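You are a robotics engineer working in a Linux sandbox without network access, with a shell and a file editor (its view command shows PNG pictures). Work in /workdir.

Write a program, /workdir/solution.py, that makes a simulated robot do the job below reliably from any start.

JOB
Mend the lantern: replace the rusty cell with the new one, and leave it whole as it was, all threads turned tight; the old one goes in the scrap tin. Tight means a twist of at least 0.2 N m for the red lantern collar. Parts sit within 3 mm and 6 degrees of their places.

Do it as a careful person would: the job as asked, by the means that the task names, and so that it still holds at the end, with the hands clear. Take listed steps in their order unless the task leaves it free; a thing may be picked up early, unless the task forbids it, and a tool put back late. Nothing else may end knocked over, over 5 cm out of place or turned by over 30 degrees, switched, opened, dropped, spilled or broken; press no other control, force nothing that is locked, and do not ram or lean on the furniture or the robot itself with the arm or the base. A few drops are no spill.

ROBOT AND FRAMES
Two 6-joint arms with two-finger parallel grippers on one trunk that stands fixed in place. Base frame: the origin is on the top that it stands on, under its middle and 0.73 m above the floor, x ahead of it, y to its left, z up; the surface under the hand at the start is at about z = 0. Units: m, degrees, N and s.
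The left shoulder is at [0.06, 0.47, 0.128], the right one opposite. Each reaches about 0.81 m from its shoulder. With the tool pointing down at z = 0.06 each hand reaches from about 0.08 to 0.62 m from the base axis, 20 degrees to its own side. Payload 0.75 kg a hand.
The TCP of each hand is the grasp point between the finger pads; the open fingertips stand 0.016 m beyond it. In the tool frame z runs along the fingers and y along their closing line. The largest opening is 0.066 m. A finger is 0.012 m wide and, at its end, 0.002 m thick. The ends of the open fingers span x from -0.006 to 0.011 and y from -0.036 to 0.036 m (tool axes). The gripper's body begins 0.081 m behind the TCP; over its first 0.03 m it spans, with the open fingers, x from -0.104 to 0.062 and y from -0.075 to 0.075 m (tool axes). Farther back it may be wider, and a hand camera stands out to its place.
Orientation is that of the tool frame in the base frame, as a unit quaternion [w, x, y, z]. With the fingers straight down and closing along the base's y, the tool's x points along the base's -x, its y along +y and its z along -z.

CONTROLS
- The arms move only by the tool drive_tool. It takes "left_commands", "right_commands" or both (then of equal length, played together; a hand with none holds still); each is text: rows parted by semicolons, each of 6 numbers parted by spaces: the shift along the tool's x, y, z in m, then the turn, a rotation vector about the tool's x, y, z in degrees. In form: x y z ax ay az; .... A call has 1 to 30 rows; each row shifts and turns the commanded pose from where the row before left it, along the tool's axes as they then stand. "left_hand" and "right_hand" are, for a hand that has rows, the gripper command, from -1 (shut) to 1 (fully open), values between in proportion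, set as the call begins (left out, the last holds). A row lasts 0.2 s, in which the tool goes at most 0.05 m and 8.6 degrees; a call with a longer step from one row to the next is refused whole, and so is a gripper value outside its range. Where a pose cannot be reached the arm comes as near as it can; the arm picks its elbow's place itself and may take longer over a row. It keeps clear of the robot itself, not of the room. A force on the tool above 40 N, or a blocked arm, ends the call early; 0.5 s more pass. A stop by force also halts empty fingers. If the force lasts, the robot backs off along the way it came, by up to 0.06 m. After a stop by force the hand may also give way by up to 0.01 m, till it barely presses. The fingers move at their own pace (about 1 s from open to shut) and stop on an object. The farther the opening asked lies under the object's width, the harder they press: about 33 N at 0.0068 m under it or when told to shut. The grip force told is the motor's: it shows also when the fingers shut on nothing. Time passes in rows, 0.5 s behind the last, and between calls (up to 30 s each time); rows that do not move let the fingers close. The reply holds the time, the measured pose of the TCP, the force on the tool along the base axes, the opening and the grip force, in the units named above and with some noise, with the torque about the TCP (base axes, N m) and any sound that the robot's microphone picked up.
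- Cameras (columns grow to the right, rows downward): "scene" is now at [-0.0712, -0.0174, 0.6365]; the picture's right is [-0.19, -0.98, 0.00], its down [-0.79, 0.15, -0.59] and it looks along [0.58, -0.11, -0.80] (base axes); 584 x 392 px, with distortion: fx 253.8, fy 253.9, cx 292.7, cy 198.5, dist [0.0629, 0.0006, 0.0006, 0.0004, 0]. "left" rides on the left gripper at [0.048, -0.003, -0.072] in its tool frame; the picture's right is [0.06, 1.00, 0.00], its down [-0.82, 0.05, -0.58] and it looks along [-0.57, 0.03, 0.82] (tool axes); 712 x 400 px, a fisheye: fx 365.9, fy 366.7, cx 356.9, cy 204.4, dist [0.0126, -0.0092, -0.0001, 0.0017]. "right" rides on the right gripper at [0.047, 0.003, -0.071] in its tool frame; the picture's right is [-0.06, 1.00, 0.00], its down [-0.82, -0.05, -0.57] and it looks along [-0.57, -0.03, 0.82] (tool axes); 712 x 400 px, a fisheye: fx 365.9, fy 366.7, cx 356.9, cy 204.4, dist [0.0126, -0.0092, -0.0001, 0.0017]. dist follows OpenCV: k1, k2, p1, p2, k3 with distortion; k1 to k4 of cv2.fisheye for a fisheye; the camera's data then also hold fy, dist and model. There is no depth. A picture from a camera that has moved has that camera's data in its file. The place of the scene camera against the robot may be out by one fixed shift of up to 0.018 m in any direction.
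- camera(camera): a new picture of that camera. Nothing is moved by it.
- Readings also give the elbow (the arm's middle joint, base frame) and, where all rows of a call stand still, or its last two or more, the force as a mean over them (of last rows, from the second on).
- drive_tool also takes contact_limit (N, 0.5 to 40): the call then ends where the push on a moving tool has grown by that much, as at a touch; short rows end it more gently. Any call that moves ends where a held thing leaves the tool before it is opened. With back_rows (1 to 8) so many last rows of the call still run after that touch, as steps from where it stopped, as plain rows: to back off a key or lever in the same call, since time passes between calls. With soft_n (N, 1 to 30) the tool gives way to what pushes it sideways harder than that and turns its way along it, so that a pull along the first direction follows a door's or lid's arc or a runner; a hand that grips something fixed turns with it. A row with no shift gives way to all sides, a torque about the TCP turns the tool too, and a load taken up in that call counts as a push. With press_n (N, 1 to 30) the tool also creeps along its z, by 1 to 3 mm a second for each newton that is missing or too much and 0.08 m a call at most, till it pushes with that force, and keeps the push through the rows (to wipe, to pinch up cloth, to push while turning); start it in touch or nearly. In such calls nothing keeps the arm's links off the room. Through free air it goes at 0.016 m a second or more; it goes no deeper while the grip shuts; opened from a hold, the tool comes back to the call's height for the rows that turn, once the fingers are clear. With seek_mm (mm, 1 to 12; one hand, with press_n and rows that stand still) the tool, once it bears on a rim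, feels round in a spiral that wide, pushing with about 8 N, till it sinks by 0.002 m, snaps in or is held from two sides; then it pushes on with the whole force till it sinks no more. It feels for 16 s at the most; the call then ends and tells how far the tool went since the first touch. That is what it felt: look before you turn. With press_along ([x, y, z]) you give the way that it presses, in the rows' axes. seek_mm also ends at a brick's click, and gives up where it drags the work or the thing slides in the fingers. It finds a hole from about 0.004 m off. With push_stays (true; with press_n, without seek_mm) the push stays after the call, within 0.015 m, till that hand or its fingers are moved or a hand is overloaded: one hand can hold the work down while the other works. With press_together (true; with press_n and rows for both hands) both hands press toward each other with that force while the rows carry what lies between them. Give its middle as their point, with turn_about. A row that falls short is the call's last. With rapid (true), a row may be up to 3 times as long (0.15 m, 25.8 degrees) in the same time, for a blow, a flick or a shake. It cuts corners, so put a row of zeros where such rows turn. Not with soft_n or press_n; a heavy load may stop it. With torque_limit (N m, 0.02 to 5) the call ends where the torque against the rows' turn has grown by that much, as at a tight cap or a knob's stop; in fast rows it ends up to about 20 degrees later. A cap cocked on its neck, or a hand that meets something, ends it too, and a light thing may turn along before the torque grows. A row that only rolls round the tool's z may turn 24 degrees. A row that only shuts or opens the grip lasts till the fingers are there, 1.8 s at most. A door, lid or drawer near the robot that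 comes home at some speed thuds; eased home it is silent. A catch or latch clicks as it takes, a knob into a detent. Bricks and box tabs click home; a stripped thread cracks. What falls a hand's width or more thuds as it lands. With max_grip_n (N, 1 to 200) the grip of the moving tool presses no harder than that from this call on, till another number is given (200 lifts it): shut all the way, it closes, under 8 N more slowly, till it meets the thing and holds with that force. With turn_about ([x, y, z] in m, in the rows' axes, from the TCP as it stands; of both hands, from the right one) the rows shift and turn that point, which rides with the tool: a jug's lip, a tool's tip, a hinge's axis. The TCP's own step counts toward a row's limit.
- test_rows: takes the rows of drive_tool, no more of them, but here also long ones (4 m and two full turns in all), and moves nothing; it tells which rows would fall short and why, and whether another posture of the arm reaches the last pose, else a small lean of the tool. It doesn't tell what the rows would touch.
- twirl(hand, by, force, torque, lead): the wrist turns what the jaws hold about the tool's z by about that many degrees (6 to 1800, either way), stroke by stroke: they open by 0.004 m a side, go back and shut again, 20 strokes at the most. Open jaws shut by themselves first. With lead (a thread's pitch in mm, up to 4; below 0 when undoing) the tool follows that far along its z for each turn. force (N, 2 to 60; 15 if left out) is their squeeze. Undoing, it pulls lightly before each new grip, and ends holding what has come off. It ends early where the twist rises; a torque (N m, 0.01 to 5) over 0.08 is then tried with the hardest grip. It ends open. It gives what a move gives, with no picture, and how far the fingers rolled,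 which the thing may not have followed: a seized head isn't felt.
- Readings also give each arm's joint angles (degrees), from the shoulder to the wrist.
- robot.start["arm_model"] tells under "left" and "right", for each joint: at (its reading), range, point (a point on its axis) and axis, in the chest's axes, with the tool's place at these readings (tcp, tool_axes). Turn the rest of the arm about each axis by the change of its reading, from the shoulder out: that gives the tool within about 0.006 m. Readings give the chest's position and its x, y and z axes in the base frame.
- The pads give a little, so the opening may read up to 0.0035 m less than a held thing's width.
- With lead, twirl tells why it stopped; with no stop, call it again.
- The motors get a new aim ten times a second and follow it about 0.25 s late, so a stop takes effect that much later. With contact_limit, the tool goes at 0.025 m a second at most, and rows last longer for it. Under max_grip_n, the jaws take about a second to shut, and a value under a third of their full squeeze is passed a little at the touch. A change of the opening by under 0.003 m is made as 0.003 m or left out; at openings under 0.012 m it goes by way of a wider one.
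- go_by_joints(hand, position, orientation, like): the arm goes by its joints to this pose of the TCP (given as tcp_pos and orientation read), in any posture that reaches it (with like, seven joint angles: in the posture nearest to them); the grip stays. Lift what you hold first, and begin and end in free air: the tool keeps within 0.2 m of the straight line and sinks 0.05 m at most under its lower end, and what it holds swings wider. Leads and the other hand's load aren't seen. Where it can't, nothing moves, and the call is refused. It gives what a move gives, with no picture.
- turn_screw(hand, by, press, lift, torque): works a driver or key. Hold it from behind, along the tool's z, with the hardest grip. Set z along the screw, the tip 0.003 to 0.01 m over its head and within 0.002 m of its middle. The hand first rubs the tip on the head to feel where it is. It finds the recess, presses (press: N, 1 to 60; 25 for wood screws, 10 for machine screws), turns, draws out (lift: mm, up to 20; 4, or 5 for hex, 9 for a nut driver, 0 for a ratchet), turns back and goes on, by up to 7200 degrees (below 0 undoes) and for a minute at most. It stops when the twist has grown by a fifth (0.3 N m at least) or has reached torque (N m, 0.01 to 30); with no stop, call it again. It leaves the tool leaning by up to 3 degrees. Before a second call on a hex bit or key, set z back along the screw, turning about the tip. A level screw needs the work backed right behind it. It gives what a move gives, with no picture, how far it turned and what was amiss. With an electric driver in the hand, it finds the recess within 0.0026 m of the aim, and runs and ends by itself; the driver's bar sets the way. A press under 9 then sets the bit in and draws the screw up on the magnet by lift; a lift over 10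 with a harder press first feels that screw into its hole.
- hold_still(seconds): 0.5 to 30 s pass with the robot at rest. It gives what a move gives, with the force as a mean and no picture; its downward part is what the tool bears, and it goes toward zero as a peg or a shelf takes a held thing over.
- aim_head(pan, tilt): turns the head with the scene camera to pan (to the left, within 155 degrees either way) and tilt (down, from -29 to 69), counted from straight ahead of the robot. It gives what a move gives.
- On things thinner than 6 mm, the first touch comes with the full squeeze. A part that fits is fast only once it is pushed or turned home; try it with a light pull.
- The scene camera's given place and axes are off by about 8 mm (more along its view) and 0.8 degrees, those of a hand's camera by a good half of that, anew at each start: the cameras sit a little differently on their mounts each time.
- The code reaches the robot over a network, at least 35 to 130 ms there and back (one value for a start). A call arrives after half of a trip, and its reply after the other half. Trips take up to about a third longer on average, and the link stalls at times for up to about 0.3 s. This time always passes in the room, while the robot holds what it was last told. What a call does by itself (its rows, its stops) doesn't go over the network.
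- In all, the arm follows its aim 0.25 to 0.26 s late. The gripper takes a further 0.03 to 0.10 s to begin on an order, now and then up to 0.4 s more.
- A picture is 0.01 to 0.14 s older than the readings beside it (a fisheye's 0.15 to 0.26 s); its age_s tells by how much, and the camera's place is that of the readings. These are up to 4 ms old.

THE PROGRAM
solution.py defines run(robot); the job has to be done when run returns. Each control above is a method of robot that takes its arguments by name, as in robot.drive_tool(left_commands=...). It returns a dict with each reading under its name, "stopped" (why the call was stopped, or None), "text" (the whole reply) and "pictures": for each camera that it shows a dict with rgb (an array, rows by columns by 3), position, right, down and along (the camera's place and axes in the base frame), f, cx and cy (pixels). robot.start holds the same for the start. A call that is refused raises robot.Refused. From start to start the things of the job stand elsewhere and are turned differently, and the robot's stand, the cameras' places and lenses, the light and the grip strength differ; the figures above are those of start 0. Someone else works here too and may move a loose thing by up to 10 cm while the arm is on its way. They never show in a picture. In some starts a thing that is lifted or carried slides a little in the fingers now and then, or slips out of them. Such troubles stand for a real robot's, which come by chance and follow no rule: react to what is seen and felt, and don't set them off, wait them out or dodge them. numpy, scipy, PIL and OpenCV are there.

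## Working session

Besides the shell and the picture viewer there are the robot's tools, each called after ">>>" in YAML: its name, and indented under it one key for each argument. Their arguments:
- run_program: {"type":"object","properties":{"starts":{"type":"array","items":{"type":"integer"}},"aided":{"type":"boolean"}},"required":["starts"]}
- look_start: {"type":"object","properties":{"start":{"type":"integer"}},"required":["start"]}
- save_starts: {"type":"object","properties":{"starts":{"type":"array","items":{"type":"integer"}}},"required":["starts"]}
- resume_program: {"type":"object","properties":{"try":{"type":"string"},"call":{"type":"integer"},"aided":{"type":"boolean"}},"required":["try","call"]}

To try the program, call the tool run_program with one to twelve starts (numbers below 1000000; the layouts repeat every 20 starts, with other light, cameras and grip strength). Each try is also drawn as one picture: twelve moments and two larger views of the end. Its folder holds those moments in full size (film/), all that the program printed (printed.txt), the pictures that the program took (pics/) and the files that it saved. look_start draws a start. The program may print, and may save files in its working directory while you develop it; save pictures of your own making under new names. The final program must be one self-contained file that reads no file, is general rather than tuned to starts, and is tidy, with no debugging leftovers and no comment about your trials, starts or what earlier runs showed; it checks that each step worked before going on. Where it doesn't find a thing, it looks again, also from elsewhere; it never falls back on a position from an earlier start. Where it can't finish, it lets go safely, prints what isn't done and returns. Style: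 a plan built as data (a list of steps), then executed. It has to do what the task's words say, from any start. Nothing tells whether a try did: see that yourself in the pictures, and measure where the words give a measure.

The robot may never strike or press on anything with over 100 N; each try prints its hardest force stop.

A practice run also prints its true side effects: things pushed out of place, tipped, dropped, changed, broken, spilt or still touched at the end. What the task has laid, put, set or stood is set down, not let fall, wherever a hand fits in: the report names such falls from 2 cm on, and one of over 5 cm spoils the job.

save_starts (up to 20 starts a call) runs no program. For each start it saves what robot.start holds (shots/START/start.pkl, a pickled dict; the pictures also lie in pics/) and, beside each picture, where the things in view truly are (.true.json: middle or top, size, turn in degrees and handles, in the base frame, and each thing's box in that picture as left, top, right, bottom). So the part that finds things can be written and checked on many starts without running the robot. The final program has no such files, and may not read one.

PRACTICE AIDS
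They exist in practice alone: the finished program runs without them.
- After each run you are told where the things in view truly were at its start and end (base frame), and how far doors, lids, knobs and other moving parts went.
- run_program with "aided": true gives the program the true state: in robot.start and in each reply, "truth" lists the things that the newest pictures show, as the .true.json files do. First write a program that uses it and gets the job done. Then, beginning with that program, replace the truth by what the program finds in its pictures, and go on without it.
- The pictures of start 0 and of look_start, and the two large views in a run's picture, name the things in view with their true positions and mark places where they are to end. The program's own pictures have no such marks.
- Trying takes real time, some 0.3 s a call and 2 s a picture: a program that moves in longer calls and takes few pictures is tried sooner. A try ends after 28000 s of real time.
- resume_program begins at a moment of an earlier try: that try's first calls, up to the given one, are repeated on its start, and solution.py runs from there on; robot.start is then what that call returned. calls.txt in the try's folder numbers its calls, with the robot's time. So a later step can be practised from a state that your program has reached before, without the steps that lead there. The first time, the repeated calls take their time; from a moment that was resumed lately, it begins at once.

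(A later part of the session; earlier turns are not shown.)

```bash
cd /workdir; cat src/10_base.py src/20_arm.py
```

```text
import cv2
import numpy as np
from scipy.optimize import least_squares
from scipy.spatial.transform import Rotation

UP = np.array([0.0, 0.0, 1.0])
TOOL_DOWN = np.diag([-1.0, 1.0, -1.0])
MAX_OPENING = 0.066


class Trouble(Exception):
    """A step cannot be finished."""


class Mishap(Trouble):
    """An attempt failed in a way that another attempt may mend."""


# ---------------------------------------------------------------- geometry

def rotation(vector):
    return cv2.Rodrigues(np.asarray(vector, float))[0]


def rotation_vector(matrix):
    return Rotation.from_matrix(matrix).as_rotvec()


def about_z(angle):
    return rotation([0.0, 0.0, angle])


def unit(v):
    return v / (np.linalg.norm(v, axis=-1, keepdims=True) + 1e-12)


def at_height(point, z):
    return np.array([point[0], point[1], z])


def gap(a, b):
    return float(np.hypot(a[0] - b[0], a[1] - b[1]))


def bearing(a, b):
    return float(np.arctan2(b[1] - a[1], b[0] - a[0]))


def wrapped(angle, period=2 * np.pi):
    return (angle + period / 2) % period - period / 2


class Pose:
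    """A rigid frame: axes R (as columns) and origin p."""

    def __init__(self, R, p):
        self.R, self.p = np.asarray(R, float), np.asarray(p, float)

    def __matmul__(self, other):
        return Pose(self.R @ other.R, self.R @ other.p + self.p)

    def inverse(self):
        return Pose(self.R.T, -self.R.T @ self.p)

    def apply(self, points):
        return np.asarray(points) @ self.R.T + self.p

    def local(self, points):
        return (np.asarray(points) - self.p) @ self.R

    def shifted(self, shift):
        return Pose(self.R, self.p + shift)

    def nudged(self, x):
        """Shifted by x[:3] and turned about its origin by x[3:], both in the parent's axes."""
        return Pose(rotation(x[3:6]) @ self.R, self.p + x[:3])

    def error_to(self, other):
        return np.r_[other.p - self.p, rotation_vector(other.R @ self.R.T)]


def hand_pose(point, yaw, lean=0.0, roll=0.0):
    """Fingers down, the camera looking towards yaw, the fingertips leaning that way by lean."""
    return Pose(about_z(yaw) @ rotation([0, -lean, 0]) @ rotation([roll, 0, 0]) @ TOOL_DOWN, point)


def yaw_of(pose):
    return float(np.arctan2(-pose.R[0, 1], pose.R[1, 1]))


# ---------------------------------------------------------------- pictures

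class View:
    """A picture with its lens and its camera's pose."""

    def __init__(self, data):
        self.rgb = np.asarray(data["rgb"], np.float32)
        self.f = np.array([data["f"], data.get("fy", data["f"])])
        self.centre = np.array([data["cx"], data["cy"]])
        self.k = np.r_[data.get("dist", []), np.zeros(5)]
        self.fisheye = data.get("model") == "fisheye"
        u, _, v = np.linalg.svd(np.array([data["right"], data["down"], data["along"]], float).T)
        self.pose = Pose(u @ v, data["position"])
        self.joints = self.opening = self.tool = self.held = None
        self.tensors, self.colours = {}, {}

    def pixels(self, points, pose=None):
        x, y, z = np.moveaxis((pose or self.pose).local(points), -1, 0)
        k = self.k
        if self.fisheye:
            r = np.hypot(x, y) + 1e-12
            t = np.arctan2(r, z)
            s = np.minimum(t * t, 2.5)
            scale = t * (1 + s * (k[0] + s * (k[1] + s * (k[2] + s * k[3])))) / r
        else:
            z = np.maximum(z, 1e-3)
            s = (x * x + y * y) / (z * z)
            scale = (1 + s * (k[0] + s * k[1])) / z
        return np.stack([x * scale, y * scale], -1) * self.f + self.centre

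    def rays(self, pixels):
        q = (np.asarray(pixels, float) - self.centre) / self.f
        d = np.linalg.norm(q, axis=-1, keepdims=True) + 1e-12
        t, k = d, self.k
        for _ in range(8):
            s = t * t
            t = d / (1 + s * (k[0] + s * (k[1] + self.fisheye * s * (k[2] + s * k[3]))))
        t = t if self.fisheye else np.arctan(t)
        return np.concatenate([q / d * np.sin(t), np.cos(t)], -1) @ self.pose.R.T

    def on_plane(self, pixels, z):
        rays = self.rays(pixels)
        return self.pose.p + rays * (z - self.pose.p[2]) / np.minimum(rays[..., 2:], -1e-3)

    def inside(self, pixels, margin=4):
        size = np.array(self.rgb.shape[1::-1])
        return np.all((pixels >= margin) & (pixels <= size - 1 - margin), axis=-1)


def sample(image, pixels):
    """The image's values at these (fractional) pixels."""
    flat = np.asarray(pixels, np.float32).reshape(-1, 2)
    count = len(flat)
    flat = np.concatenate([flat, np.zeros((1024 - count % 1024, 2), np.float32)]).reshape(-1, 1024, 2)
    values = cv2.remap(image, flat, None, cv2.INTER_LINEAR, borderMode=cv2.BORDER_REPLICATE)
    return values.reshape(-1, *image.shape[2:])[:count].reshape(*np.shape(pixels)[:-1], *image.shape[2:])


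def redness(rgb):
    return (rgb[..., 0] - rgb[..., 1]) / (rgb.sum(-1) + 30)


def blueness(rgb):
    return (rgb[..., 2] - rgb[..., 0]) / (rgb.sum(-1) + 30)


def ramp(value, low, high):
    return np.clip((value - low) / (high - low), 0, 1)


def image_normals(view, pose, points, tangents):
    """Pixels of a contour, and its normals there (to the left of the tangents' way)."""
    pixels = view.pixels(points, pose)
    along = unit(view.pixels(points + 1e-4 * unit(tangents), pose) - pixels)
    return pixels, np.stack([along[:, 1], -along[:, 0]], -1)


def find_edges(view, pixels, normals, reach, rate):
    """Seeks along each normal the step that rate(inner colour, outer colour) likes best."""
    steps = np.arange(-reach - 2, reach + 2.01, 0.5)
    profile = sample(view.rgb, pixels[:, None] + normals[:, None] * steps[:, None])
    slope = np.linalg.norm(profile[:, 6:-2] - profile[:, 2:-6], axis=-1)
    steps = steps[4:-4]
    merit = rate(profile[:, :-8], profile[:, 8:]) * np.sqrt(slope) * np.exp(-0.5 * (steps / (reach + 1)) ** 2)
    found = pixels + normals * steps[merit.argmax(1), None]
    fine = np.arange(-2.5, 2.51, 0.5)
    for _ in range(2):
        profile = sample(view.rgb, found[:, None] + normals[:, None] * fine[:, None])
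        profile = profile - profile[:, :1]
        rise = profile[:, -1:]
        share = np.clip((profile * rise).sum(-1) / ((rise * rise).sum(-1) + 1), 0, 1)
        found = found + normals * (2.5 - 0.25 * (share[:, 1:] + share[:, :-1]).sum(1))[:, None]
    return found, (merit.max(1) > 1.0) & view.inside(found)


def solve(residuals, start, scale):
    """Robust least squares; residuals are in standard deviations."""
    return least_squares(residuals, start, loss="soft_l1", x_scale=scale, max_nfev=25).x


# ---------------------------------------------------------------- arms

JOINTS = [0, 1, 3, 4, 5, 6]
OFFSET_SPREAD = np.radians([1.0, 0.8, 0.8, 2.0, 2.0, 2.0])
FRICTION_BAND = np.radians([0.08, 0.6, 0.35, 0.08, 0.15, 0.1])
STRAIGHT_ELBOW, EASY_ELBOW = np.radians([15, 24])
FIRM_PUSH = 9.0


class Arm:
    """One arm: its kinematics, its calibration, and motion that allows for joint friction."""

    def __init__(self, robot, side):
        self.robot, self.side = robot, side
        start = robot.start
        model, chest = start["arm_model"][side], np.array(start["chest position"])
        self.home_joints = np.radians(model["at"])[JOINTS]
        self.limits = np.radians(model["range"])[JOINTS]
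        self.pivots = np.array(model["point"])[JOINTS] + chest
        self.axes = unit(np.array(model["axis"])[JOINTS])
        u, _, v = np.linalg.svd(np.array(model["tool_axes"]).T)
        self.home = Pose(u @ v, np.array(model["tcp"]) + chest)
        self.shoulder = self.pivots[1]
        self.origin = np.zeros(3)
        self.offsets = np.zeros(6)
        self.band = FRICTION_BAND.copy()
        self.slack = np.zeros(6)
        self.read(start)
        self.given_mount = self.pose.inverse() @ View(start["pictures"][side]).pose
        self.mount = self.given_mount
        self.command = self.joints.copy()
        self.held = self.grip = None
        self.calibrated = self.parked = False

    def chain(self, joints):
        """The tool's pose and the Jacobian at these joint angles."""
        R, t, pivots, axes = np.eye(3), np.zeros(3), [], []
        for pivot, axis, angle in zip(self.pivots, self.axes, joints - self.home_joints):
            pivots.append(R @ pivot + t)
            axes.append(R @ axis)
            turn = rotation(axis * angle)
            t, R = t + R @ (pivot - turn @ pivot), R @ turn
        pose = Pose(R, t) @ self.home
        return pose.shifted(self.origin), np.vstack([np.cross(axes, pose.p - np.array(pivots)).T, np.array(axes).T])

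    def forward(self, joints):
        return self.chain(joints)[0]

    def inverse(self, pose, seed):
        """Joint readings at which the tool truly has this pose, or None."""
        joints = seed + self.offsets
        for _ in range(40):
            now, jacobian = self.chain(joints)
            error = now.error_to(pose)
            if np.abs(error).max() < 1e-5:
                joints = joints - self.offsets
                within = (joints > self.limits[:, 0] + 0.04) & (joints < self.limits[:, 1] - 0.04)
                return joints if within.all() else None
            step = np.linalg.solve(jacobian.T @ jacobian + 1e-6 * np.eye(6), jacobian.T @ error)
            joints = joints + step * min(1.0, 0.3 / np.abs(step).max())
            joints[2] = max(joints[2], STRAIGHT_ELBOW)
        return None

    def reaches(self, pose):
        """Whether the pose lies well within reach, in the usual elbow-up posture."""
        heading = bearing(self.shoulder, pose.p)
        seed = self.home_joints.copy()
        seed[1:5] = np.radians([10, 80, 0, 90])
        for joint, wanted in ((0, heading), (5, yaw_of(pose))):
            now, jacobian = self.chain(seed)
            has = bearing(self.shoulder, now.p) if joint == 0 else yaw_of(now)
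            seed[joint] += wrapped(wanted - has) * np.sign(jacobian[5, joint])
        seed[5] = wrapped(seed[5])
        joints = self.inverse(pose, seed)
        return joints is not None and joints[2] > EASY_ELBOW

    @property
    def pose(self):
        """The tool's true pose."""
        return self.forward(self.joints + self.offsets)

    def read(self, reply):
        """Takes a reply's readings; the TCP's position sharpens the rounded joint angles."""
        side = self.side
        joints = np.radians(reply[side + "_joint angles"])[JOINTS]
        pose, jacobian = self.chain(joints)
        lever = jacobian[:3]
        miss = self.origin + reply[side + "_tcp_pos"] - pose.p
        self.joints = joints + lever.T @ np.linalg.solve(lever @ lever.T + 0.06 * np.eye(3), miss)
        self.opening = reply[side + "_gripper_width"]
        self.squeeze = reply[side + "_gripper_force"]
        self.force = np.array(reply[side + "_force"])
        self.moment = np.array(reply[side + "_moment"])
        self.reply = reply

    def call(self, control, **arguments):
        self.read(getattr(self.robot, control)(**arguments))
        return self.reply

    def send(self, commands, opening=None, **options):
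        """Drives the commanded pose through these joint angles, one row each."""
        if opening is not None:
            options[self.side + "_hand"] = float(np.clip(2 * opening / MAX_OPENING - 1, -1, 1))
        poses = [self.forward(joints) for joints in [self.command, *commands]]
        steps = [a.inverse() @ b for a, b in zip(poses, poses[1:])]
        rows = [" ".join(f"{v:.5f}" for v in np.r_[s.p, np.degrees(rotation_vector(s.R))]) for s in steps]
        reply = self.call("drive_tool", **{self.side + "_commands": ";".join(rows)}, **options)
        self.command = commands[-1]
        if reply["stopped"]:
            self.forget_command()
        return reply

    def forget_command(self):
        self.command, self.slack = self.joints.copy(), np.zeros(6)

    def path(self, goal, stride, swing=0.11):
        """Joint readings along the straight way to the goal; the wrist never rolls through its back."""
        start = self.pose
        headings = [bearing(self.shoulder, pose.p) for pose in (start, goal)]
        twist = headings[1] + wrapped(yaw_of(goal) - headings[1]) - headings[0] - wrapped(yaw_of(start) - headings[0])
        tilt = rotation_vector(about_z(-twist) @ goal.R @ start.R.T)
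        count = int(max(1, np.ceil(np.linalg.norm(goal.p - start.p) / stride),
                        np.ceil(np.linalg.norm(tilt + twist * UP) / swing)))
        way, skipped = [self.joints], 0
        for share in np.arange(1, count + 1) / count:
            turn = about_z(share * twist) @ rotation(share * tilt)
            joints = self.inverse(Pose(turn @ start.R, start.p + share * (goal.p - start.p)), way[-1])
            if joints is None:
                skipped += 1
            else:
                way += list(np.linspace(way[-1], joints, 2 + 2 * skipped)[1:])
                skipped = 0
        if skipped:
            raise Trouble(f"the {self.side} arm cannot reach {goal.p.round(3)}")
        return way[1:]

    def follow(self, way, **options):
        """Runs along a path in free air, leading each joint by its friction band."""
        for first in range(0, len(way), 28):
            before, command, slack = self.joints, self.command, self.slack
            rest = command - before - slack
            commands, last, lead = [], before, slack
            for joints in way[first:first + 28]:
                step = joints - last
                lead = np.where(np.abs(step) > 5e-4, 0.85 * self.band * np.sign(step), 0.8 * lead)
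                if not commands and len(way) > 1:
                    commands.append(last + rest + lead)
                commands.append(joints + rest + lead)
                last = joints
            reply = self.send(commands, **options)
            if reply["stopped"]:
                return reply
            moved = self.joints - before
            slack = np.clip(self.command - self.joints - rest, -self.band, self.band)
            sliding = (moved * lead > 0) & (np.abs(moved) > 2e-3) & (np.abs(step) > 5e-4)
            self.slack = np.where(sliding, 0.85 * self.band * np.sign(moved), slack)
        return reply

    def move(self, goal, stride=0.03, within=None, **options):
        """Goes straight to a true pose; with within (m), corrects until it is that near."""
        for _ in range(8):
            reply = self.follow(self.path(goal, stride), **options)
            if reply["stopped"]:
                raise Mishap(f"the {self.side} arm was stopped: {reply['stopped']}")
            error = self.pose.error_to(goal)
            if within is None or np.linalg.norm(error * [1, 1, 0.5, 0.06, 0.06, 0.02]) < within:
                break
            options = {}

    def nudge(self, change):
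        """Shifts and turns the command a little, lets the arm settle and returns the upward force."""
        joints = self.inverse(self.forward(self.command + self.offsets).nudged(change), self.command)
        if joints is None:
            raise Trouble(f"the {self.side} arm is at the end of its reach")
        reply = self.send([joints] * 4)
        if reply["stopped"]:
            raise Mishap(f"the {self.side} arm was stopped: {reply['stopped']}")
        return reply.get(self.side + "_mean force", self.force)[2]

    def lower(self, goal, touch=4.0, guided=(-1.0, -1.0)):
        """Feels its way down to the goal and tells whether it met something.

        guided: the heights between which other things may guide the load, and a firmer push is allowed."""
        forces, lags, push = [], [], 0.0
        trace = []  #DBG
        for _ in range(80):
            error, height = self.pose.error_to(goal), self.pose.p[2]
            touched = push > (FIRM_PUSH if guided[0] < height < guided[1] else touch)
            if touched or error[2] > -0.0013:
                break
            if push > 2.5:
                goal, error[:2] = Pose(goal.R, at_height(self.pose.p, goal.p[2])), 0
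            steer = 0.5 if height > guided[1] and error[2] < -0.006 else 0.15
            sink = max(-0.002 if push > 2.5 else -0.003, 0.45 * error[2])
            lags.append(self.command - self.joints)
            forces.append(self.nudge(np.r_[steer * error[:2], sink, 0.4 * steer * error[3:5], 0]))
            push = forces[-1] - np.median(forces[-12:-1]) if len(forces) > 2 else 0.0
            trace.append('%.1f(%.1f,%.1f)F%.1f' % (self.pose.p[2] * 1000, *mm(self.pose.error_to(goal)[:2]), forces[-1]))  #DBG
        log('lower', touched, ' '.join(trace if len(trace) < 12 else trace[:-8:3] + trace[-8:]), 'maxF %.1f' % max(forces[:-2] or [0]))  #DBG
        if touched:
            self.send([self.joints + np.median(lags[-7:], axis=0)] * 3)
        return touched

    def roll(self, angle, rise=0.0, pace=0.35, **options):
        """Rolls the command about the tool's axis."""
        start, commands = self.forward(self.command + self.offsets), [self.command]
        count = int(np.ceil(abs(angle) / pace))
        for share in np.arange(1, count + 1) / count:
            commands.append(self.inverse(Pose(start.R @ about_z(share * angle), start.p + share * rise * UP), commands[-1]))
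            if commands[-1] is None:
                raise Trouble(f"the {self.side} wrist cannot roll that far")
        return self.send(commands[1:], **options)

    def set_opening(self, opening, **options):
        self.send([self.command] * 3, opening=opening, **options)

    def release(self):
        self.set_opening(MAX_OPENING)
        self.held = self.grip = None

    def look(self):
        """A picture from the hand's camera, taken at rest, with its true pose."""
        self.call("hold_still", seconds=0.5)
        view = View(self.robot.camera(camera=self.side)["pictures"][self.side])
        view.joints, view.opening, view.tool = self.joints, self.opening, self.pose
        view.pose = view.tool @ self.mount
        if self.held:
            view.held = view.tool @ self.grip, self.held.shape
        seen(self, view)  #DBG
        return view
```

```bash
cd /workdir; cat src/30_calib.py src/40_shapes.py
```

```text
# ---------------------------------------------------------------- calibration

# Outer, end and inner edge of the +y finger (tool frame, y counted from its pad).
FINGER_EDGES = 1e-3 * np.array([[[8.4, 2.0, 16.0], [13.9, 14.3, -12.0]],
                                [[5.9, -0.4, 16.3], [-5.9, 0.5, 15.5]],
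                                [[-1.7, 0.0, 16.0], [-23.9, 6.2, -45.0]]])
FOOT_HALF, FOOT_TOP, FRAME_TOP, SCREW_HALF, SCREW_RADIUS = 0.046, 0.036, 0.012, 0.056, 0.0035
CORNERS = np.array([[1, 1], [-1, 1], [-1, -1], [1, -1]], float)
SCREWS = np.c_[CORNERS * SCREW_HALF, np.full(4, FRAME_TOP + 0.001)]
LANTERN_TOP = 0.124


def finger_contour(opening):
    """Points and tangents of both fingers' outlines; the normals will point off the fingers."""
    points, tangents = [], []
    for (a, b), count, way in zip(FINGER_EDGES, (12, 4, 14), (1, -1, -1)):
        ends = (0.2, 0.8) if count == 4 else (0.1, 1.0)
        points.append(a + np.linspace(*ends, count)[:, None] * (b - a) + [0, opening / 2, 0])
        tangents.append(np.tile(way * (b - a), (count, 1)))
    points, tangents = np.vstack(points), np.vstack(tangents)
    return np.vstack([points, points * [1, -1, 1]]), np.vstack([tangents, tangents * [-1, 1, -1]])


def finger_step(inner, outer):
    return ramp(inner.max(-1), 95, 70) * ramp(outer.max(-1) - inner.max(-1), 20, 50)


def see_fingers(view, mount, reach):
    """A function that tells how far a camera mount misses the fingers in this picture."""
    points, tangents = finger_contour(view.opening)
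    pixels, normals = image_normals(view, mount, points, tangents)
    found, good = find_edges(view, pixels, normals, reach, finger_step)
    return lambda pose: ((view.pixels(points[good], pose) - found[good]) * normals[good]).sum(1)


def mount_prior(given, mount):
    error = given.error_to(mount)
    return np.r_[error[:3] @ given.R / [0.004, 0.004, 0.008], error[3:] / 0.005]


def fit_mount(view, given):
    """Where the camera sits on the gripper, from the fingers' outlines."""
    points, tangents = finger_contour(view.opening)
    normals = image_normals(view, given, points, tangents)[1]
    bright = cv2.GaussianBlur(ramp(view.rgb.max(2), 55, 95), (0, 0), 3)
    side = np.arange(-0.015, 0.0151, 0.0015)
    shifts = np.stack(np.meshgrid(side, side, np.arange(-0.026, 0.027, 0.002)), -1).reshape(-1, 3) @ given.R.T
    pixels = view.pixels(points - shifts[:, None], given)
    contrast = (sample(bright, pixels + 5 * normals) - sample(bright, pixels - 5 * normals)).sum(1)
    mount = given.shifted(shifts[contrast.argmax()])
    for reach in (10, 5, 3):
        misses = see_fingers(view, mount, reach)
        mount = mount.nudged(solve(lambda x: np.r_[misses(mount.nudged(x)) / 0.5,
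                                                   mount_prior(given, mount.nudged(x))], np.zeros(6), 1e-3))
    return mount if (np.abs(misses(mount)) < 1.5).sum() > 36 else None


def behind_cylinder(eye, points, radius, bottom, top):
    """Which points an upright cylinder round the origin hides from the eye."""
    line = points[:, None] + (eye - points)[:, None] * np.linspace(0.01, 0.9, 50)[:, None]
    return ((np.hypot(line[..., 0], line[..., 1]) < radius) & (line[..., 2] > bottom) & (line[..., 2] < top)).any(1)


def red_step(inner, outer):
    return ramp(redness(inner), 0.2, 0.3) * ramp(redness(inner) - redness(outer), 0.05, 0.2) \
        * ramp(outer.sum(-1) - inner.sum(-1), -30, 10)


def see_foot(view, camera, reach):
    """Misses of the red foot's outline, as a function of the camera's pose in the lantern's frame."""
    points, tangents = [], []
    for a, b in zip(CORNERS * FOOT_HALF, np.roll(CORNERS, -1, 0) * FOOT_HALF):
        facing = camera.p[:2] @ unit(a + b) > FOOT_HALF + 0.03 * camera.p[2]
        line = a + np.linspace(0.08, 0.92, 14)[:, None] * (b - a)
        points.append(np.c_[line * 1.025, np.full(14, FRAME_TOP - 0.001)] if facing
                      else np.c_[line, np.full(14, FOOT_TOP - 0.002)])
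        tangents.append(np.tile(np.r_[a - b, 0], (14, 1)))
    points, tangents = np.vstack(points), np.vstack(tangents)
    pixels, normals = image_normals(view, camera, points, tangents)
    found, good = find_edges(view, pixels, normals, reach, red_step)
    good &= ~behind_cylinder(camera.p, points, 0.031, FOOT_TOP, LANTERN_TOP)
    return lambda pose: ((view.pixels(points[good], pose) - found[good]) * normals[good]).sum(1)


def find_screw(view, camera, screw):
    """The pixel of a screw head's middle: a colourless disc in the wooden frame."""
    side = np.linspace(-3.6, 3.6, 49) * SCREW_RADIUS
    grid = np.stack([*np.meshgrid(side, side), np.zeros((49, 49))], -1)
    radius = np.linalg.norm(grid, axis=-1) / SCREW_RADIUS
    middle = screw.copy()
    for attempt in range(4):
        pixels = view.pixels(middle + grid, camera)
        rgb = sample(view.rgb, pixels)
        tint = rgb[..., 0] - rgb[..., 2]
        wood = np.median(tint[(radius > 1.4) & (radius < 1.9)])
        if attempt == 0:
            discs = cv2.GaussianBlur(tint, (0, 0), 4) - cv2.GaussianBlur(tint, (0, 0), 8)
            middle += grid.reshape(-1, 3)[np.where(radius < 1.5, discs, np.inf).argmin()]
            continue
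        depth = wood - np.percentile(tint[radius < 1.5], 15)
        if depth < 18 or not view.inside(pixels[radius < 1.6], 0).all():
            return None
        loss = (wood - tint) / depth
        weight = ramp(loss, 0.3, 0.7) * (radius < 1.6)
        middle += (weight[..., None] * grid).sum((0, 1)) / weight.sum()
    if (loss[(radius > 1.35) & (radius < 1.75)] > 0.6).mean() > 0.08 or (loss[radius < 0.7] > 0.5).mean() < 0.8:
        return None
    return view.pixels(middle, camera)


def see_screws(view, camera):
    """Misses of the frame's screws, as a function of the camera's pose in the lantern's frame."""
    hidden = behind_cylinder(camera.p, SCREWS, 0.032, FOOT_TOP, LANTERN_TOP)
    seen = [(screw, find_screw(view, camera, screw)) for screw in SCREWS[~hidden]]
    points = np.array([screw for screw, pixel in seen if pixel is not None]).reshape(-1, 3)
    found = np.array([pixel for _, pixel in seen if pixel is not None]).reshape(-1, 2)
    return lambda pose: (view.pixels(points, pose) - found).ravel()


def match_foot(view, near):
    """The foot's rough pose: the red square that best fits the picture near this point."""
    side = np.arange(-0.14, 0.1401, 0.002)
    grid = np.stack([*np.meshgrid(near[0] + side, near[1] + side), np.full((len(side),) * 2, 0.03)], -1)
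    pixels = view.pixels(grid)
    rgb = sample(view.rgb, pixels)
    red = (ramp(redness(rgb), 0.2, 0.3) * view.inside(pixels)).astype(np.float32)
    best, patch = (0.0, None), np.stack(np.meshgrid(*[np.arange(-35, 36) * 0.002] * 2), -1)
    for yaw in np.radians(np.arange(-45, 45, 5)):
        size = np.abs(patch @ about_z(yaw)[:2, :2]).max(-1)
        square = (size < FOOT_HALF) * 1.0 - (size > FOOT_HALF + 0.004) * (size < FOOT_HALF + 0.016)
        fit = cv2.matchTemplate(red, square.astype(np.float32), cv2.TM_CCORR) / (square > 0).sum()
        row, column = np.unravel_index(fit.argmax(), fit.shape)
        if fit.max() > best[0]:
            best = (fit.max(), Pose(about_z(yaw), at_height(grid[row + 35, column + 35], 0.0)))
    return best[1] if best[0] > 0.45 else None


def fit_camera(view, lantern):
    """The camera's pose in the lantern's frame from this picture alone, or None."""
    rough = match_foot(view, lantern.p)
    if rough is None:
        return None
    start = camera = Pose(lantern.R, rough.p).inverse() @ view.pose
    for reach in (14, 9, 5, 3):
        foot, screws = see_foot(view, camera, reach), see_screws(view, camera)

        def misses(x):
            pose = camera.nudged(x)
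            return np.r_[foot(pose) / 3, screws(pose) / (0.5 if reach < 9 else 3),
                         start.error_to(pose) / np.repeat([0.015, 0.04], 3)]
        camera = camera.nudged(solve(misses, np.zeros(6), 1e-3))
    return camera if (np.abs(foot(camera)) < 2.5).sum() > 10 else None


def calibrate(arm, views, cameras, lantern, lantern_known):
    """Fits joint offsets, camera mount and lantern pose to the screws, foot and fingers in the views.

    Returns the lantern's pose, the number of screws that agree, and their mean miss in pixels."""
    for _ in range(2):
        screws = [see_screws(view, camera) for view, camera in zip(views, cameras)]
        feet = [see_foot(view, camera, 3) for view, camera in zip(views, cameras)]
        fingers = [see_fingers(view, arm.mount, 3) for view in views]

        def unpack(x):
            offsets, mount = arm.offsets + x[:6], arm.mount.nudged(x[6:12])
            frame = lantern.nudged([x[12], x[13], 0, 0, 0, x[14]])
            return offsets, mount, frame, [frame.inverse() @ arm.forward(v.joints + offsets) @ mount for v in views]

        def misses(x):
            offsets, mount, frame, poses = unpack(x)
            return np.concatenate([offsets / OFFSET_SPREAD, mount_prior(arm.given_mount, mount),
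                                   x[12:] / (0.003 if lantern_known else 0.1)]
                                  + [m(pose) / 0.3 for m, pose in zip(screws, poses)]
                                  + [m(pose) / 3.0 for m, pose in zip(feet, poses)]
                                  + [m(mount) / len(views) ** 0.5 for m in fingers])
        arm.offsets, arm.mount, lantern, cameras = unpack(solve(misses, np.zeros(15), 1e-3))
    for view, camera in zip(views, cameras):
        view.pose = lantern @ camera
    miss = np.linalg.norm(np.concatenate([m(c) for m, c in zip(screws, cameras)]).reshape(-1, 2), axis=1)
    return lantern, int((miss < 1.5).sum()), float(np.minimum(miss, 3).sum() / max(len(miss), 1))



# ---------------------------------------------------------------- round parts

NEAR, FAR, ROUND = (0, 62), (100, 180), (0, 180)


class Shape:
    """A round part, measured in mm from the middle of its underside.

    rings: (radius, height, arc) of its visible circles; an arc is counted from the side that faces the eye.
    sides: (radius, from, to) of the walls whose outline shows.
    doubt: the share of its lines that reflections may fake."""

    def __init__(self, radius, height, colour, rings, sides, doubt=0.03):
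        self.radius, self.height, self.colour = radius * 1e-3, height * 1e-3, colour
        self.rings, self.sides, self.doubt = rings, sides, doubt
        self.top = 1e-3 * max([height] + [z + 1 for _, z, _ in rings])
        self.extent = 1e-3 * max([radius] + [r for r, _, _ in rings])

    def outline(self, eye):
        """Points and tangents of the lines seen from the eye, in the part's own frame."""
        points, tangents = [], []
        for radius, z, (first, last) in self.rings:
            count = max(2, int((last - first) * radius ** 0.5 / 36))
            half = np.radians(first + (last - first) * (np.arange(count) + 0.5) / count)
            angle = np.r_[half, -half]
            points.append(np.c_[radius * np.cos(angle), radius * np.sin(angle), 0 * angle + z])
            tangents.append(np.c_[-np.sin(angle), np.cos(angle), 0 * angle])
        for radius, low, high in self.sides:
            x = radius * min(0.95, 1e-3 * radius / np.hypot(*eye[:2]))
            z = np.arange(low, high, 4.0)
            for y in np.array([1, -1]) * np.sqrt(radius ** 2 - x ** 2):
                points.append(np.c_[0 * z + x, 0 * z + y, z])
                tangents.append(np.tile(UP, (len(z), 1)))
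        facing = about_z(np.arctan2(eye[1], eye[0])).T
        return 1e-3 * np.vstack(points) @ facing, np.vstack(tangents) @ facing

    def cover(self):
        """Points within the silhouette and just outside it, for an eye that lies towards +x and above."""
        r, h = self.radius, self.height
        inner = [(r * np.cos(a), r * np.sin(a), h * z) for a in (-0.8, 0, 0.8) for z in (0.1, 0.35, 0.6, 0.85)]
        inner += [(0.85 * r * np.cos(a), 0.85 * r * np.sin(a), h) for a in np.radians(np.arange(0, 360, 60))]
        r = 1.2 * r + 0.004
        outer = [(0, side * r, h * z) for side in (1, -1) for z in (0.1, 0.5, 0.9)]
        outer += [(way * r * np.cos(a), r * np.sin(a), h * (way < 0)) for way in (1, -1) for a in (-0.7, 0, 0.7)]
        return np.array(inner), np.array(outer)

    def fit(self, view, place):
        """The part's pose, standing near this place, and the share of its lines that lie on edges."""
        return fit_shape(view, self, upright(place), on_level(0.008))


class Tin(Shape):
    """An open box with rounded corners."""

    def __init__(self, length, width, height, corner):
        super().__init__((length + width) / 4, height, "grey", [], [])
        angle = np.radians(np.arange(0, 360, 4.0))
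        ways = np.c_[np.cos(angle), np.sin(angle)]
        core, low, high = np.array([length, width]) / 2 - corner, 0 * angle, 0 * angle + length
        for _ in range(20):
            middle = (low + high) / 2
            beyond = np.maximum(np.abs(ways) * middle[:, None] - core, 0)
            outside = np.linalg.norm(beyond, axis=1) > corner
            low, high = np.where(outside, low, middle), np.where(outside, middle, high)
        self.rim = 1e-3 * np.c_[ways * low[:, None], 0 * angle + height]
        self.extent = 1e-3 * low.max()
        self.normals = np.c_[unit(beyond) * np.sign(ways), 0 * angle]

    def outline(self, eye):
        near = (self.normals * (eye - self.rim)).sum(1, keepdims=True) > 0
        return self.rim - 0.003 * near * self.normals, np.cross(UP, self.normals)

    def match(self, view, poses):
        """How well the tin's grey fills its rim, and ends beyond it, at each of these poses."""
        rim, normals = self.rim[::3], self.normals[::3]
        shares = []
        for offsets in (np.vstack([rim - 0.005 * normals, rim * [0.5, 0.5, 1]]),
                        np.vstack([rim + 0.007 * normals, (rim + 0.007 * normals) * [1, 1, 0]])):
            points = np.array([pose.apply(offsets) for pose in poses])
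            pixels = view.pixels(points)
            seen = view.inside(pixels, 1) & in_sight(view, self, points)
            grey = sample(colour_map(view, "dull"), pixels)
            if shares:
                grey, seen = np.minimum(*np.split(grey, 2, 1)), np.logical_and(*np.split(seen, 2, 1))
            shares.append((grey * seen).sum(1) / np.maximum(seen.sum(1), 0.2 * seen.shape[1]))
        return shares[0] - shares[1]

    def fit(self, view, place):
        """The tin's pose near this place, and the share of its rim that lies on edges."""
        poses = [Pose(about_z(yaw), point) for point in bench_grid(place, 0.03, 0.006) for yaw in np.arange(12) * np.pi / 12]
        match = self.match(view, poses)
        return self.fit_near(view, poses[match.argmax()]) if match.max() > 0.5 else (None, 0.0)

    def fit_near(self, view, guess):
        pose, score = fit_shape(view, self, guess, on_level(0.01) + [free(UP, 0.2, 0.3, turn=True)])
        return pose, min(score, self.match(view, [pose])[0] - 0.25)


def edge_tensor(view, blur):
    """Per pixel, the products of the colour gradients (xx, xy, yy)."""
    if blur not in view.tensors:
        image = cv2.GaussianBlur(np.sqrt(view.rgb + 8), (0, 0), blur)
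        dy, dx = (blur * d for d in np.gradient(image, axis=(0, 1)))
        view.tensors[blur] = np.stack([(dx * dx).sum(2), (dx * dy).sum(2), (dy * dy).sum(2)], -1)
    return view.tensors[blur]


def edge_strength(view, pixels, normals, blur):
    """The gradient across and along a line with these normals."""
    xx, xy, yy = np.moveaxis(sample(edge_tensor(view, blur), pixels), -1, 0)
    x, y = normals[..., 0], normals[..., 1]
    across = np.maximum(xx * x * x + 2 * xy * x * y + yy * y * y, 0)
    return np.sqrt(across), np.sqrt(np.maximum(xx + yy - across, 0))


def edge_merit(view, pixels, normals, blur):
    across, along = edge_strength(view, pixels, normals, blur)
    return (across - along) / (across + along + 0.25)


def nearest_edges(view, pixels, normals, reach):
    """The ridge of the gradient nearest to each pixel along its normal, and whether there is one."""
    steps = np.arange(-reach - 0.5, reach + 0.51, 0.5)
    across, along = edge_strength(view, pixels[:, None] + normals[:, None] * steps[:, None], normals[:, None], 1.0)
    before, here, after = across[:, :-2], across[:, 1:-1], across[:, 2:]
    ridge = (here >= before) & (here > after) & (here > 2 * along[:, 1:-1]) & (here > 0.06)
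    merit = ridge * here ** 0.5 * np.exp(-(steps[1:-1] / reach) ** 2)
    best = np.arange(len(pixels)), merit.argmax(1)
    step = steps[1:-1][best[1]] + 0.25 * ((after - before) / np.maximum(2 * here - before - after, 1e-6))[best]
    good = ridge[best]
    return pixels + normals * (good * step)[:, None], good


def clear_of_fingers(view, points):
    """Which points the fingers do not hide from a hand's camera."""
    if view.tool is None:
        return np.ones(points.shape[:-1], bool)
    points, eye = view.tool.local(points), view.tool.local(view.pose.p)
    hidden = np.zeros(points.shape[:-1], bool)
    for side in (1, -1):
        outer, _, inner = (FINGER_EDGES + [0, view.opening / 2, 0]) * [1, side, 1] - eye
        behind = side * points[..., 1] > view.opening / 2
        for edge, other in ((outer, inner), (inner, outer)):
            normal = unit(np.cross(*edge))
            behind &= unit(points - eye) @ normal * np.sign(other[1] @ normal) > -0.008
        hidden |= behind
    return ~hidden


def in_sight(view, shape, points):
    """Which points of a shape neither the fingers nor another held part hide."""
    clear = clear_of_fingers(view, points)
    if view.held and view.held[1] is not shape:
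        pose, held = view.held
        eye = pose.local(view.pose.p)
        ray = pose.local(points) - eye
        reach = np.clip(-(ray[..., :2] @ eye[:2]) / (ray[..., :2] ** 2).sum(-1),
                        (held.height - eye[2]) / ray[..., 2], -eye[2] / ray[..., 2])
        clear &= np.linalg.norm(eye[:2] + reach[..., None] * ray[..., :2], axis=-1) > held.extent + 0.001
    return clear


def fit_shape(view, shape, guess, freedoms, above=-1.0):
    """The pose near the guess at which the shape's lines lie on edges, and the share of them that do.

    freedoms: (six-vector of shift and turn in the base's axes, span to search either way, spread).
    above: the part is hidden below this height of its own."""
    ways, spans, spreads = (np.array(column, float) for column in zip(*freedoms))

    def lines(pose):
        points, tangents = shape.outline(pose.local(view.pose.p))
        pixels, normals = image_normals(view, view.pose, pose.apply(points), tangents @ pose.R.T)
        bare = points[:, 2] > above
        seen = bare & view.inside(pixels) & in_sight(view, shape, pose.apply(points))
        return points[seen], pixels[seen], normals[seen], seen.sum() / bare.sum()

    def posed(x):
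        return guess.nudged(x @ ways)

    x = np.zeros(len(ways))
    for blur, span in ((2.5, spans), (1.2, None)):
        points, pixels, normals, share = lines(posed(x))
        if share < 0.3:
            return guess, 0.0
        moves = np.array([view.pixels(posed(x + 1e-4 * e).apply(points)) - pixels for e in np.eye(len(x))]) / 1e-4
        pace = 1.3 * blur / np.sqrt(((moves * normals).sum(-1) ** 2).mean(1))
        counts = np.ceil(span / pace) if span is not None else np.full(len(x), 2) * (spans > 0)
        grid = np.stack(np.meshgrid(*[np.arange(-n, n + 1) * p for n, p in zip(counts, pace)]), -1).reshape(-1, len(x))
        nudges, world = grid @ ways, points @ posed(x).R.T
        trials = view.pixels(posed(x).p + world + nudges[:, None, :3] + np.cross(nudges[:, None, 3:], world))
        x = x + grid[edge_merit(view, trials, normals, blur).mean(1).argmax()]
    for reach in (3, 2, 1.5):
        points, pixels, normals, share = lines(posed(x))
        found, good = nearest_edges(view, pixels, normals, reach)

        def misses(x):
            return ((view.pixels(posed(x).apply(points)) - found) * normals).sum(1)[good]
        x = solve(lambda x: np.r_[misses(x) / 0.5, x / spreads], x, 1e-3)
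    return posed(x), float((np.abs(misses(x)) < 1.0).sum() / max(len(points), 1)) * (share > 0.3)


def free(way, span, spread, turn=False):
    return (np.r_[0, 0, 0, way] if turn else np.r_[way, 0, 0, 0]), span, spread


def upright(point):
    return Pose(np.eye(3), point)


def on_level(span):
    return [free([1, 0, 0], span, 0.02), free([0, 1, 0], span, 0.02)]


def colour_map(view, colour):
    """How well each pixel has this colour, judged against the wood of the bench."""
    if not view.colours:
        logs = np.log(cv2.GaussianBlur(view.rgb, (0, 0), 0.7) + 10)
        tint = np.dstack([logs[..., 0] - logs[..., 1], logs[..., 2] - logs[..., 1], logs.mean(2)])
        woody = tint[(np.abs(tint[..., :2] - WOOD_TINT[:2]).max(-1) < 0.12) & (tint[..., 2] > 4.2)]
        wood = np.median(woody, axis=0) if len(woody) > 2000 else WOOD_TINT
        r, b, light = np.moveaxis(tint - wood, -1, 0).astype(np.float32)
        dull = ramp(b - r, 0.04, 0.14) * ramp(b - r, 0.6, 0.45)
        view.colours = {"red": ramp(r, 0.4, 0.6) * ramp(b, -0.15, -0.05),
                        "blue": ramp(b - r, 0.5, 0.75),
                        "rust": ramp(r, 0.15, 0.25) * ramp(r, 0.65, 0.5) * ramp(b, 0.0, -0.08),
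                        "dull": dull,
                        "grey": dull * ramp(light, -1.1, -0.8),
                        "wood": ramp(np.hypot(r, b), 0.14, 0.08) * ramp(light, -1.0, -0.7)}
    return view.colours[colour]


def bench_grid(middle, span, step):
    side = np.arange(-span, span + 1e-6, step)
    return np.stack(np.meshgrid(side, side, [0.0]), -1).reshape(-1, 3) + middle


def colour_match(view, shape, places):
    """How well a patch of the shape's colour and size stands out at each of these places."""
    ahead = unit((view.pose.p - places) * [1, 1, 0])[:, None]
    shares = []
    for offsets in shape.cover():
        points = places[:, None] + ahead * offsets[:, :1] + np.cross(UP, ahead) * offsets[:, 1:2] + UP * offsets[:, 2:]
        pixels = view.pixels(points)
        seen = view.inside(pixels, 1) & in_sight(view, shape, points)
        shares.append((sample(colour_map(view, shape.colour), pixels) * seen).sum(1)
                      / np.maximum(seen.sum(1), 0.7 * len(offsets)))
    return shares[0] - 0.7 * shares[1]


def spot_colour(view, shape, places, count=3):
    """The best few of the places for this shape, each with its colour match."""
    match, best = colour_match(view, shape, places), []
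    while len(best) < count and len(match) and match.max() > 0.3:
        best.append((places[match.argmax()], float(match.max())))
        match = match * (np.linalg.norm(places - best[-1][0], axis=1) > 1.2 * shape.radius)
    return best


WOOD_TINT = np.array([0.13, -0.25, 4.9])
FOOT = Shape(46, 36, "red", [], [])
TIN = Tin(109, 84, 40, 12)
COLLAR = Shape(29, 42, "red", [(22.9, 42.2, ROUND), (26.8, 41.9, FAR), (28.6, 0.2, NEAR), (25.7, 0.9, (135, 180))],
               [(28.5, 6, 26)])
GLOBE = Shape(22.5, 65, "grey", [(22.7, 57.9, (0, 125)), (17.5, 64.2, ROUND), (24.7, 1.1, (0, 80))], [(20.2, 12, 40)],
              doubt=0.1)
HEAD = Shape(20, 48, "grey", [(24.3, 0, (0, 75)), (19.4, 3.5, NEAR), (19.4, 26.4, NEAR), (16.3, 41.6, (0, 125)),
                              (19, 40.2, (80, 150)), (6.7, 56.9, FAR)], [(19.2, 16, 40), (7.2, 44, 56)], doubt=0.15)
NEW_CELL = Shape(16, 67, "blue", [(15.8, 65.8, FAR), (12, 66.8, ROUND), (14.9, 0.2, NEAR)], [(15.7, 4, 64)])
OLD_CELL = Shape(16, 67, "rust", [(15.8, 65.8, FAR), (5.3, 68.9, ROUND), (14.9, 0.2, NEAR)], [(15.9, 4, 64)])
NECK = Shape(24.5, 56, None, [(24.1, 55.4, (70, 130)), (24.2, 36, (0, 75))], [(24.9, 39, 54)])
CAPPED_NECK = Shape(24.5, 58, None, [(24.4, 58, (0, 75)), (24.2, 36, (0, 50))], [])
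```

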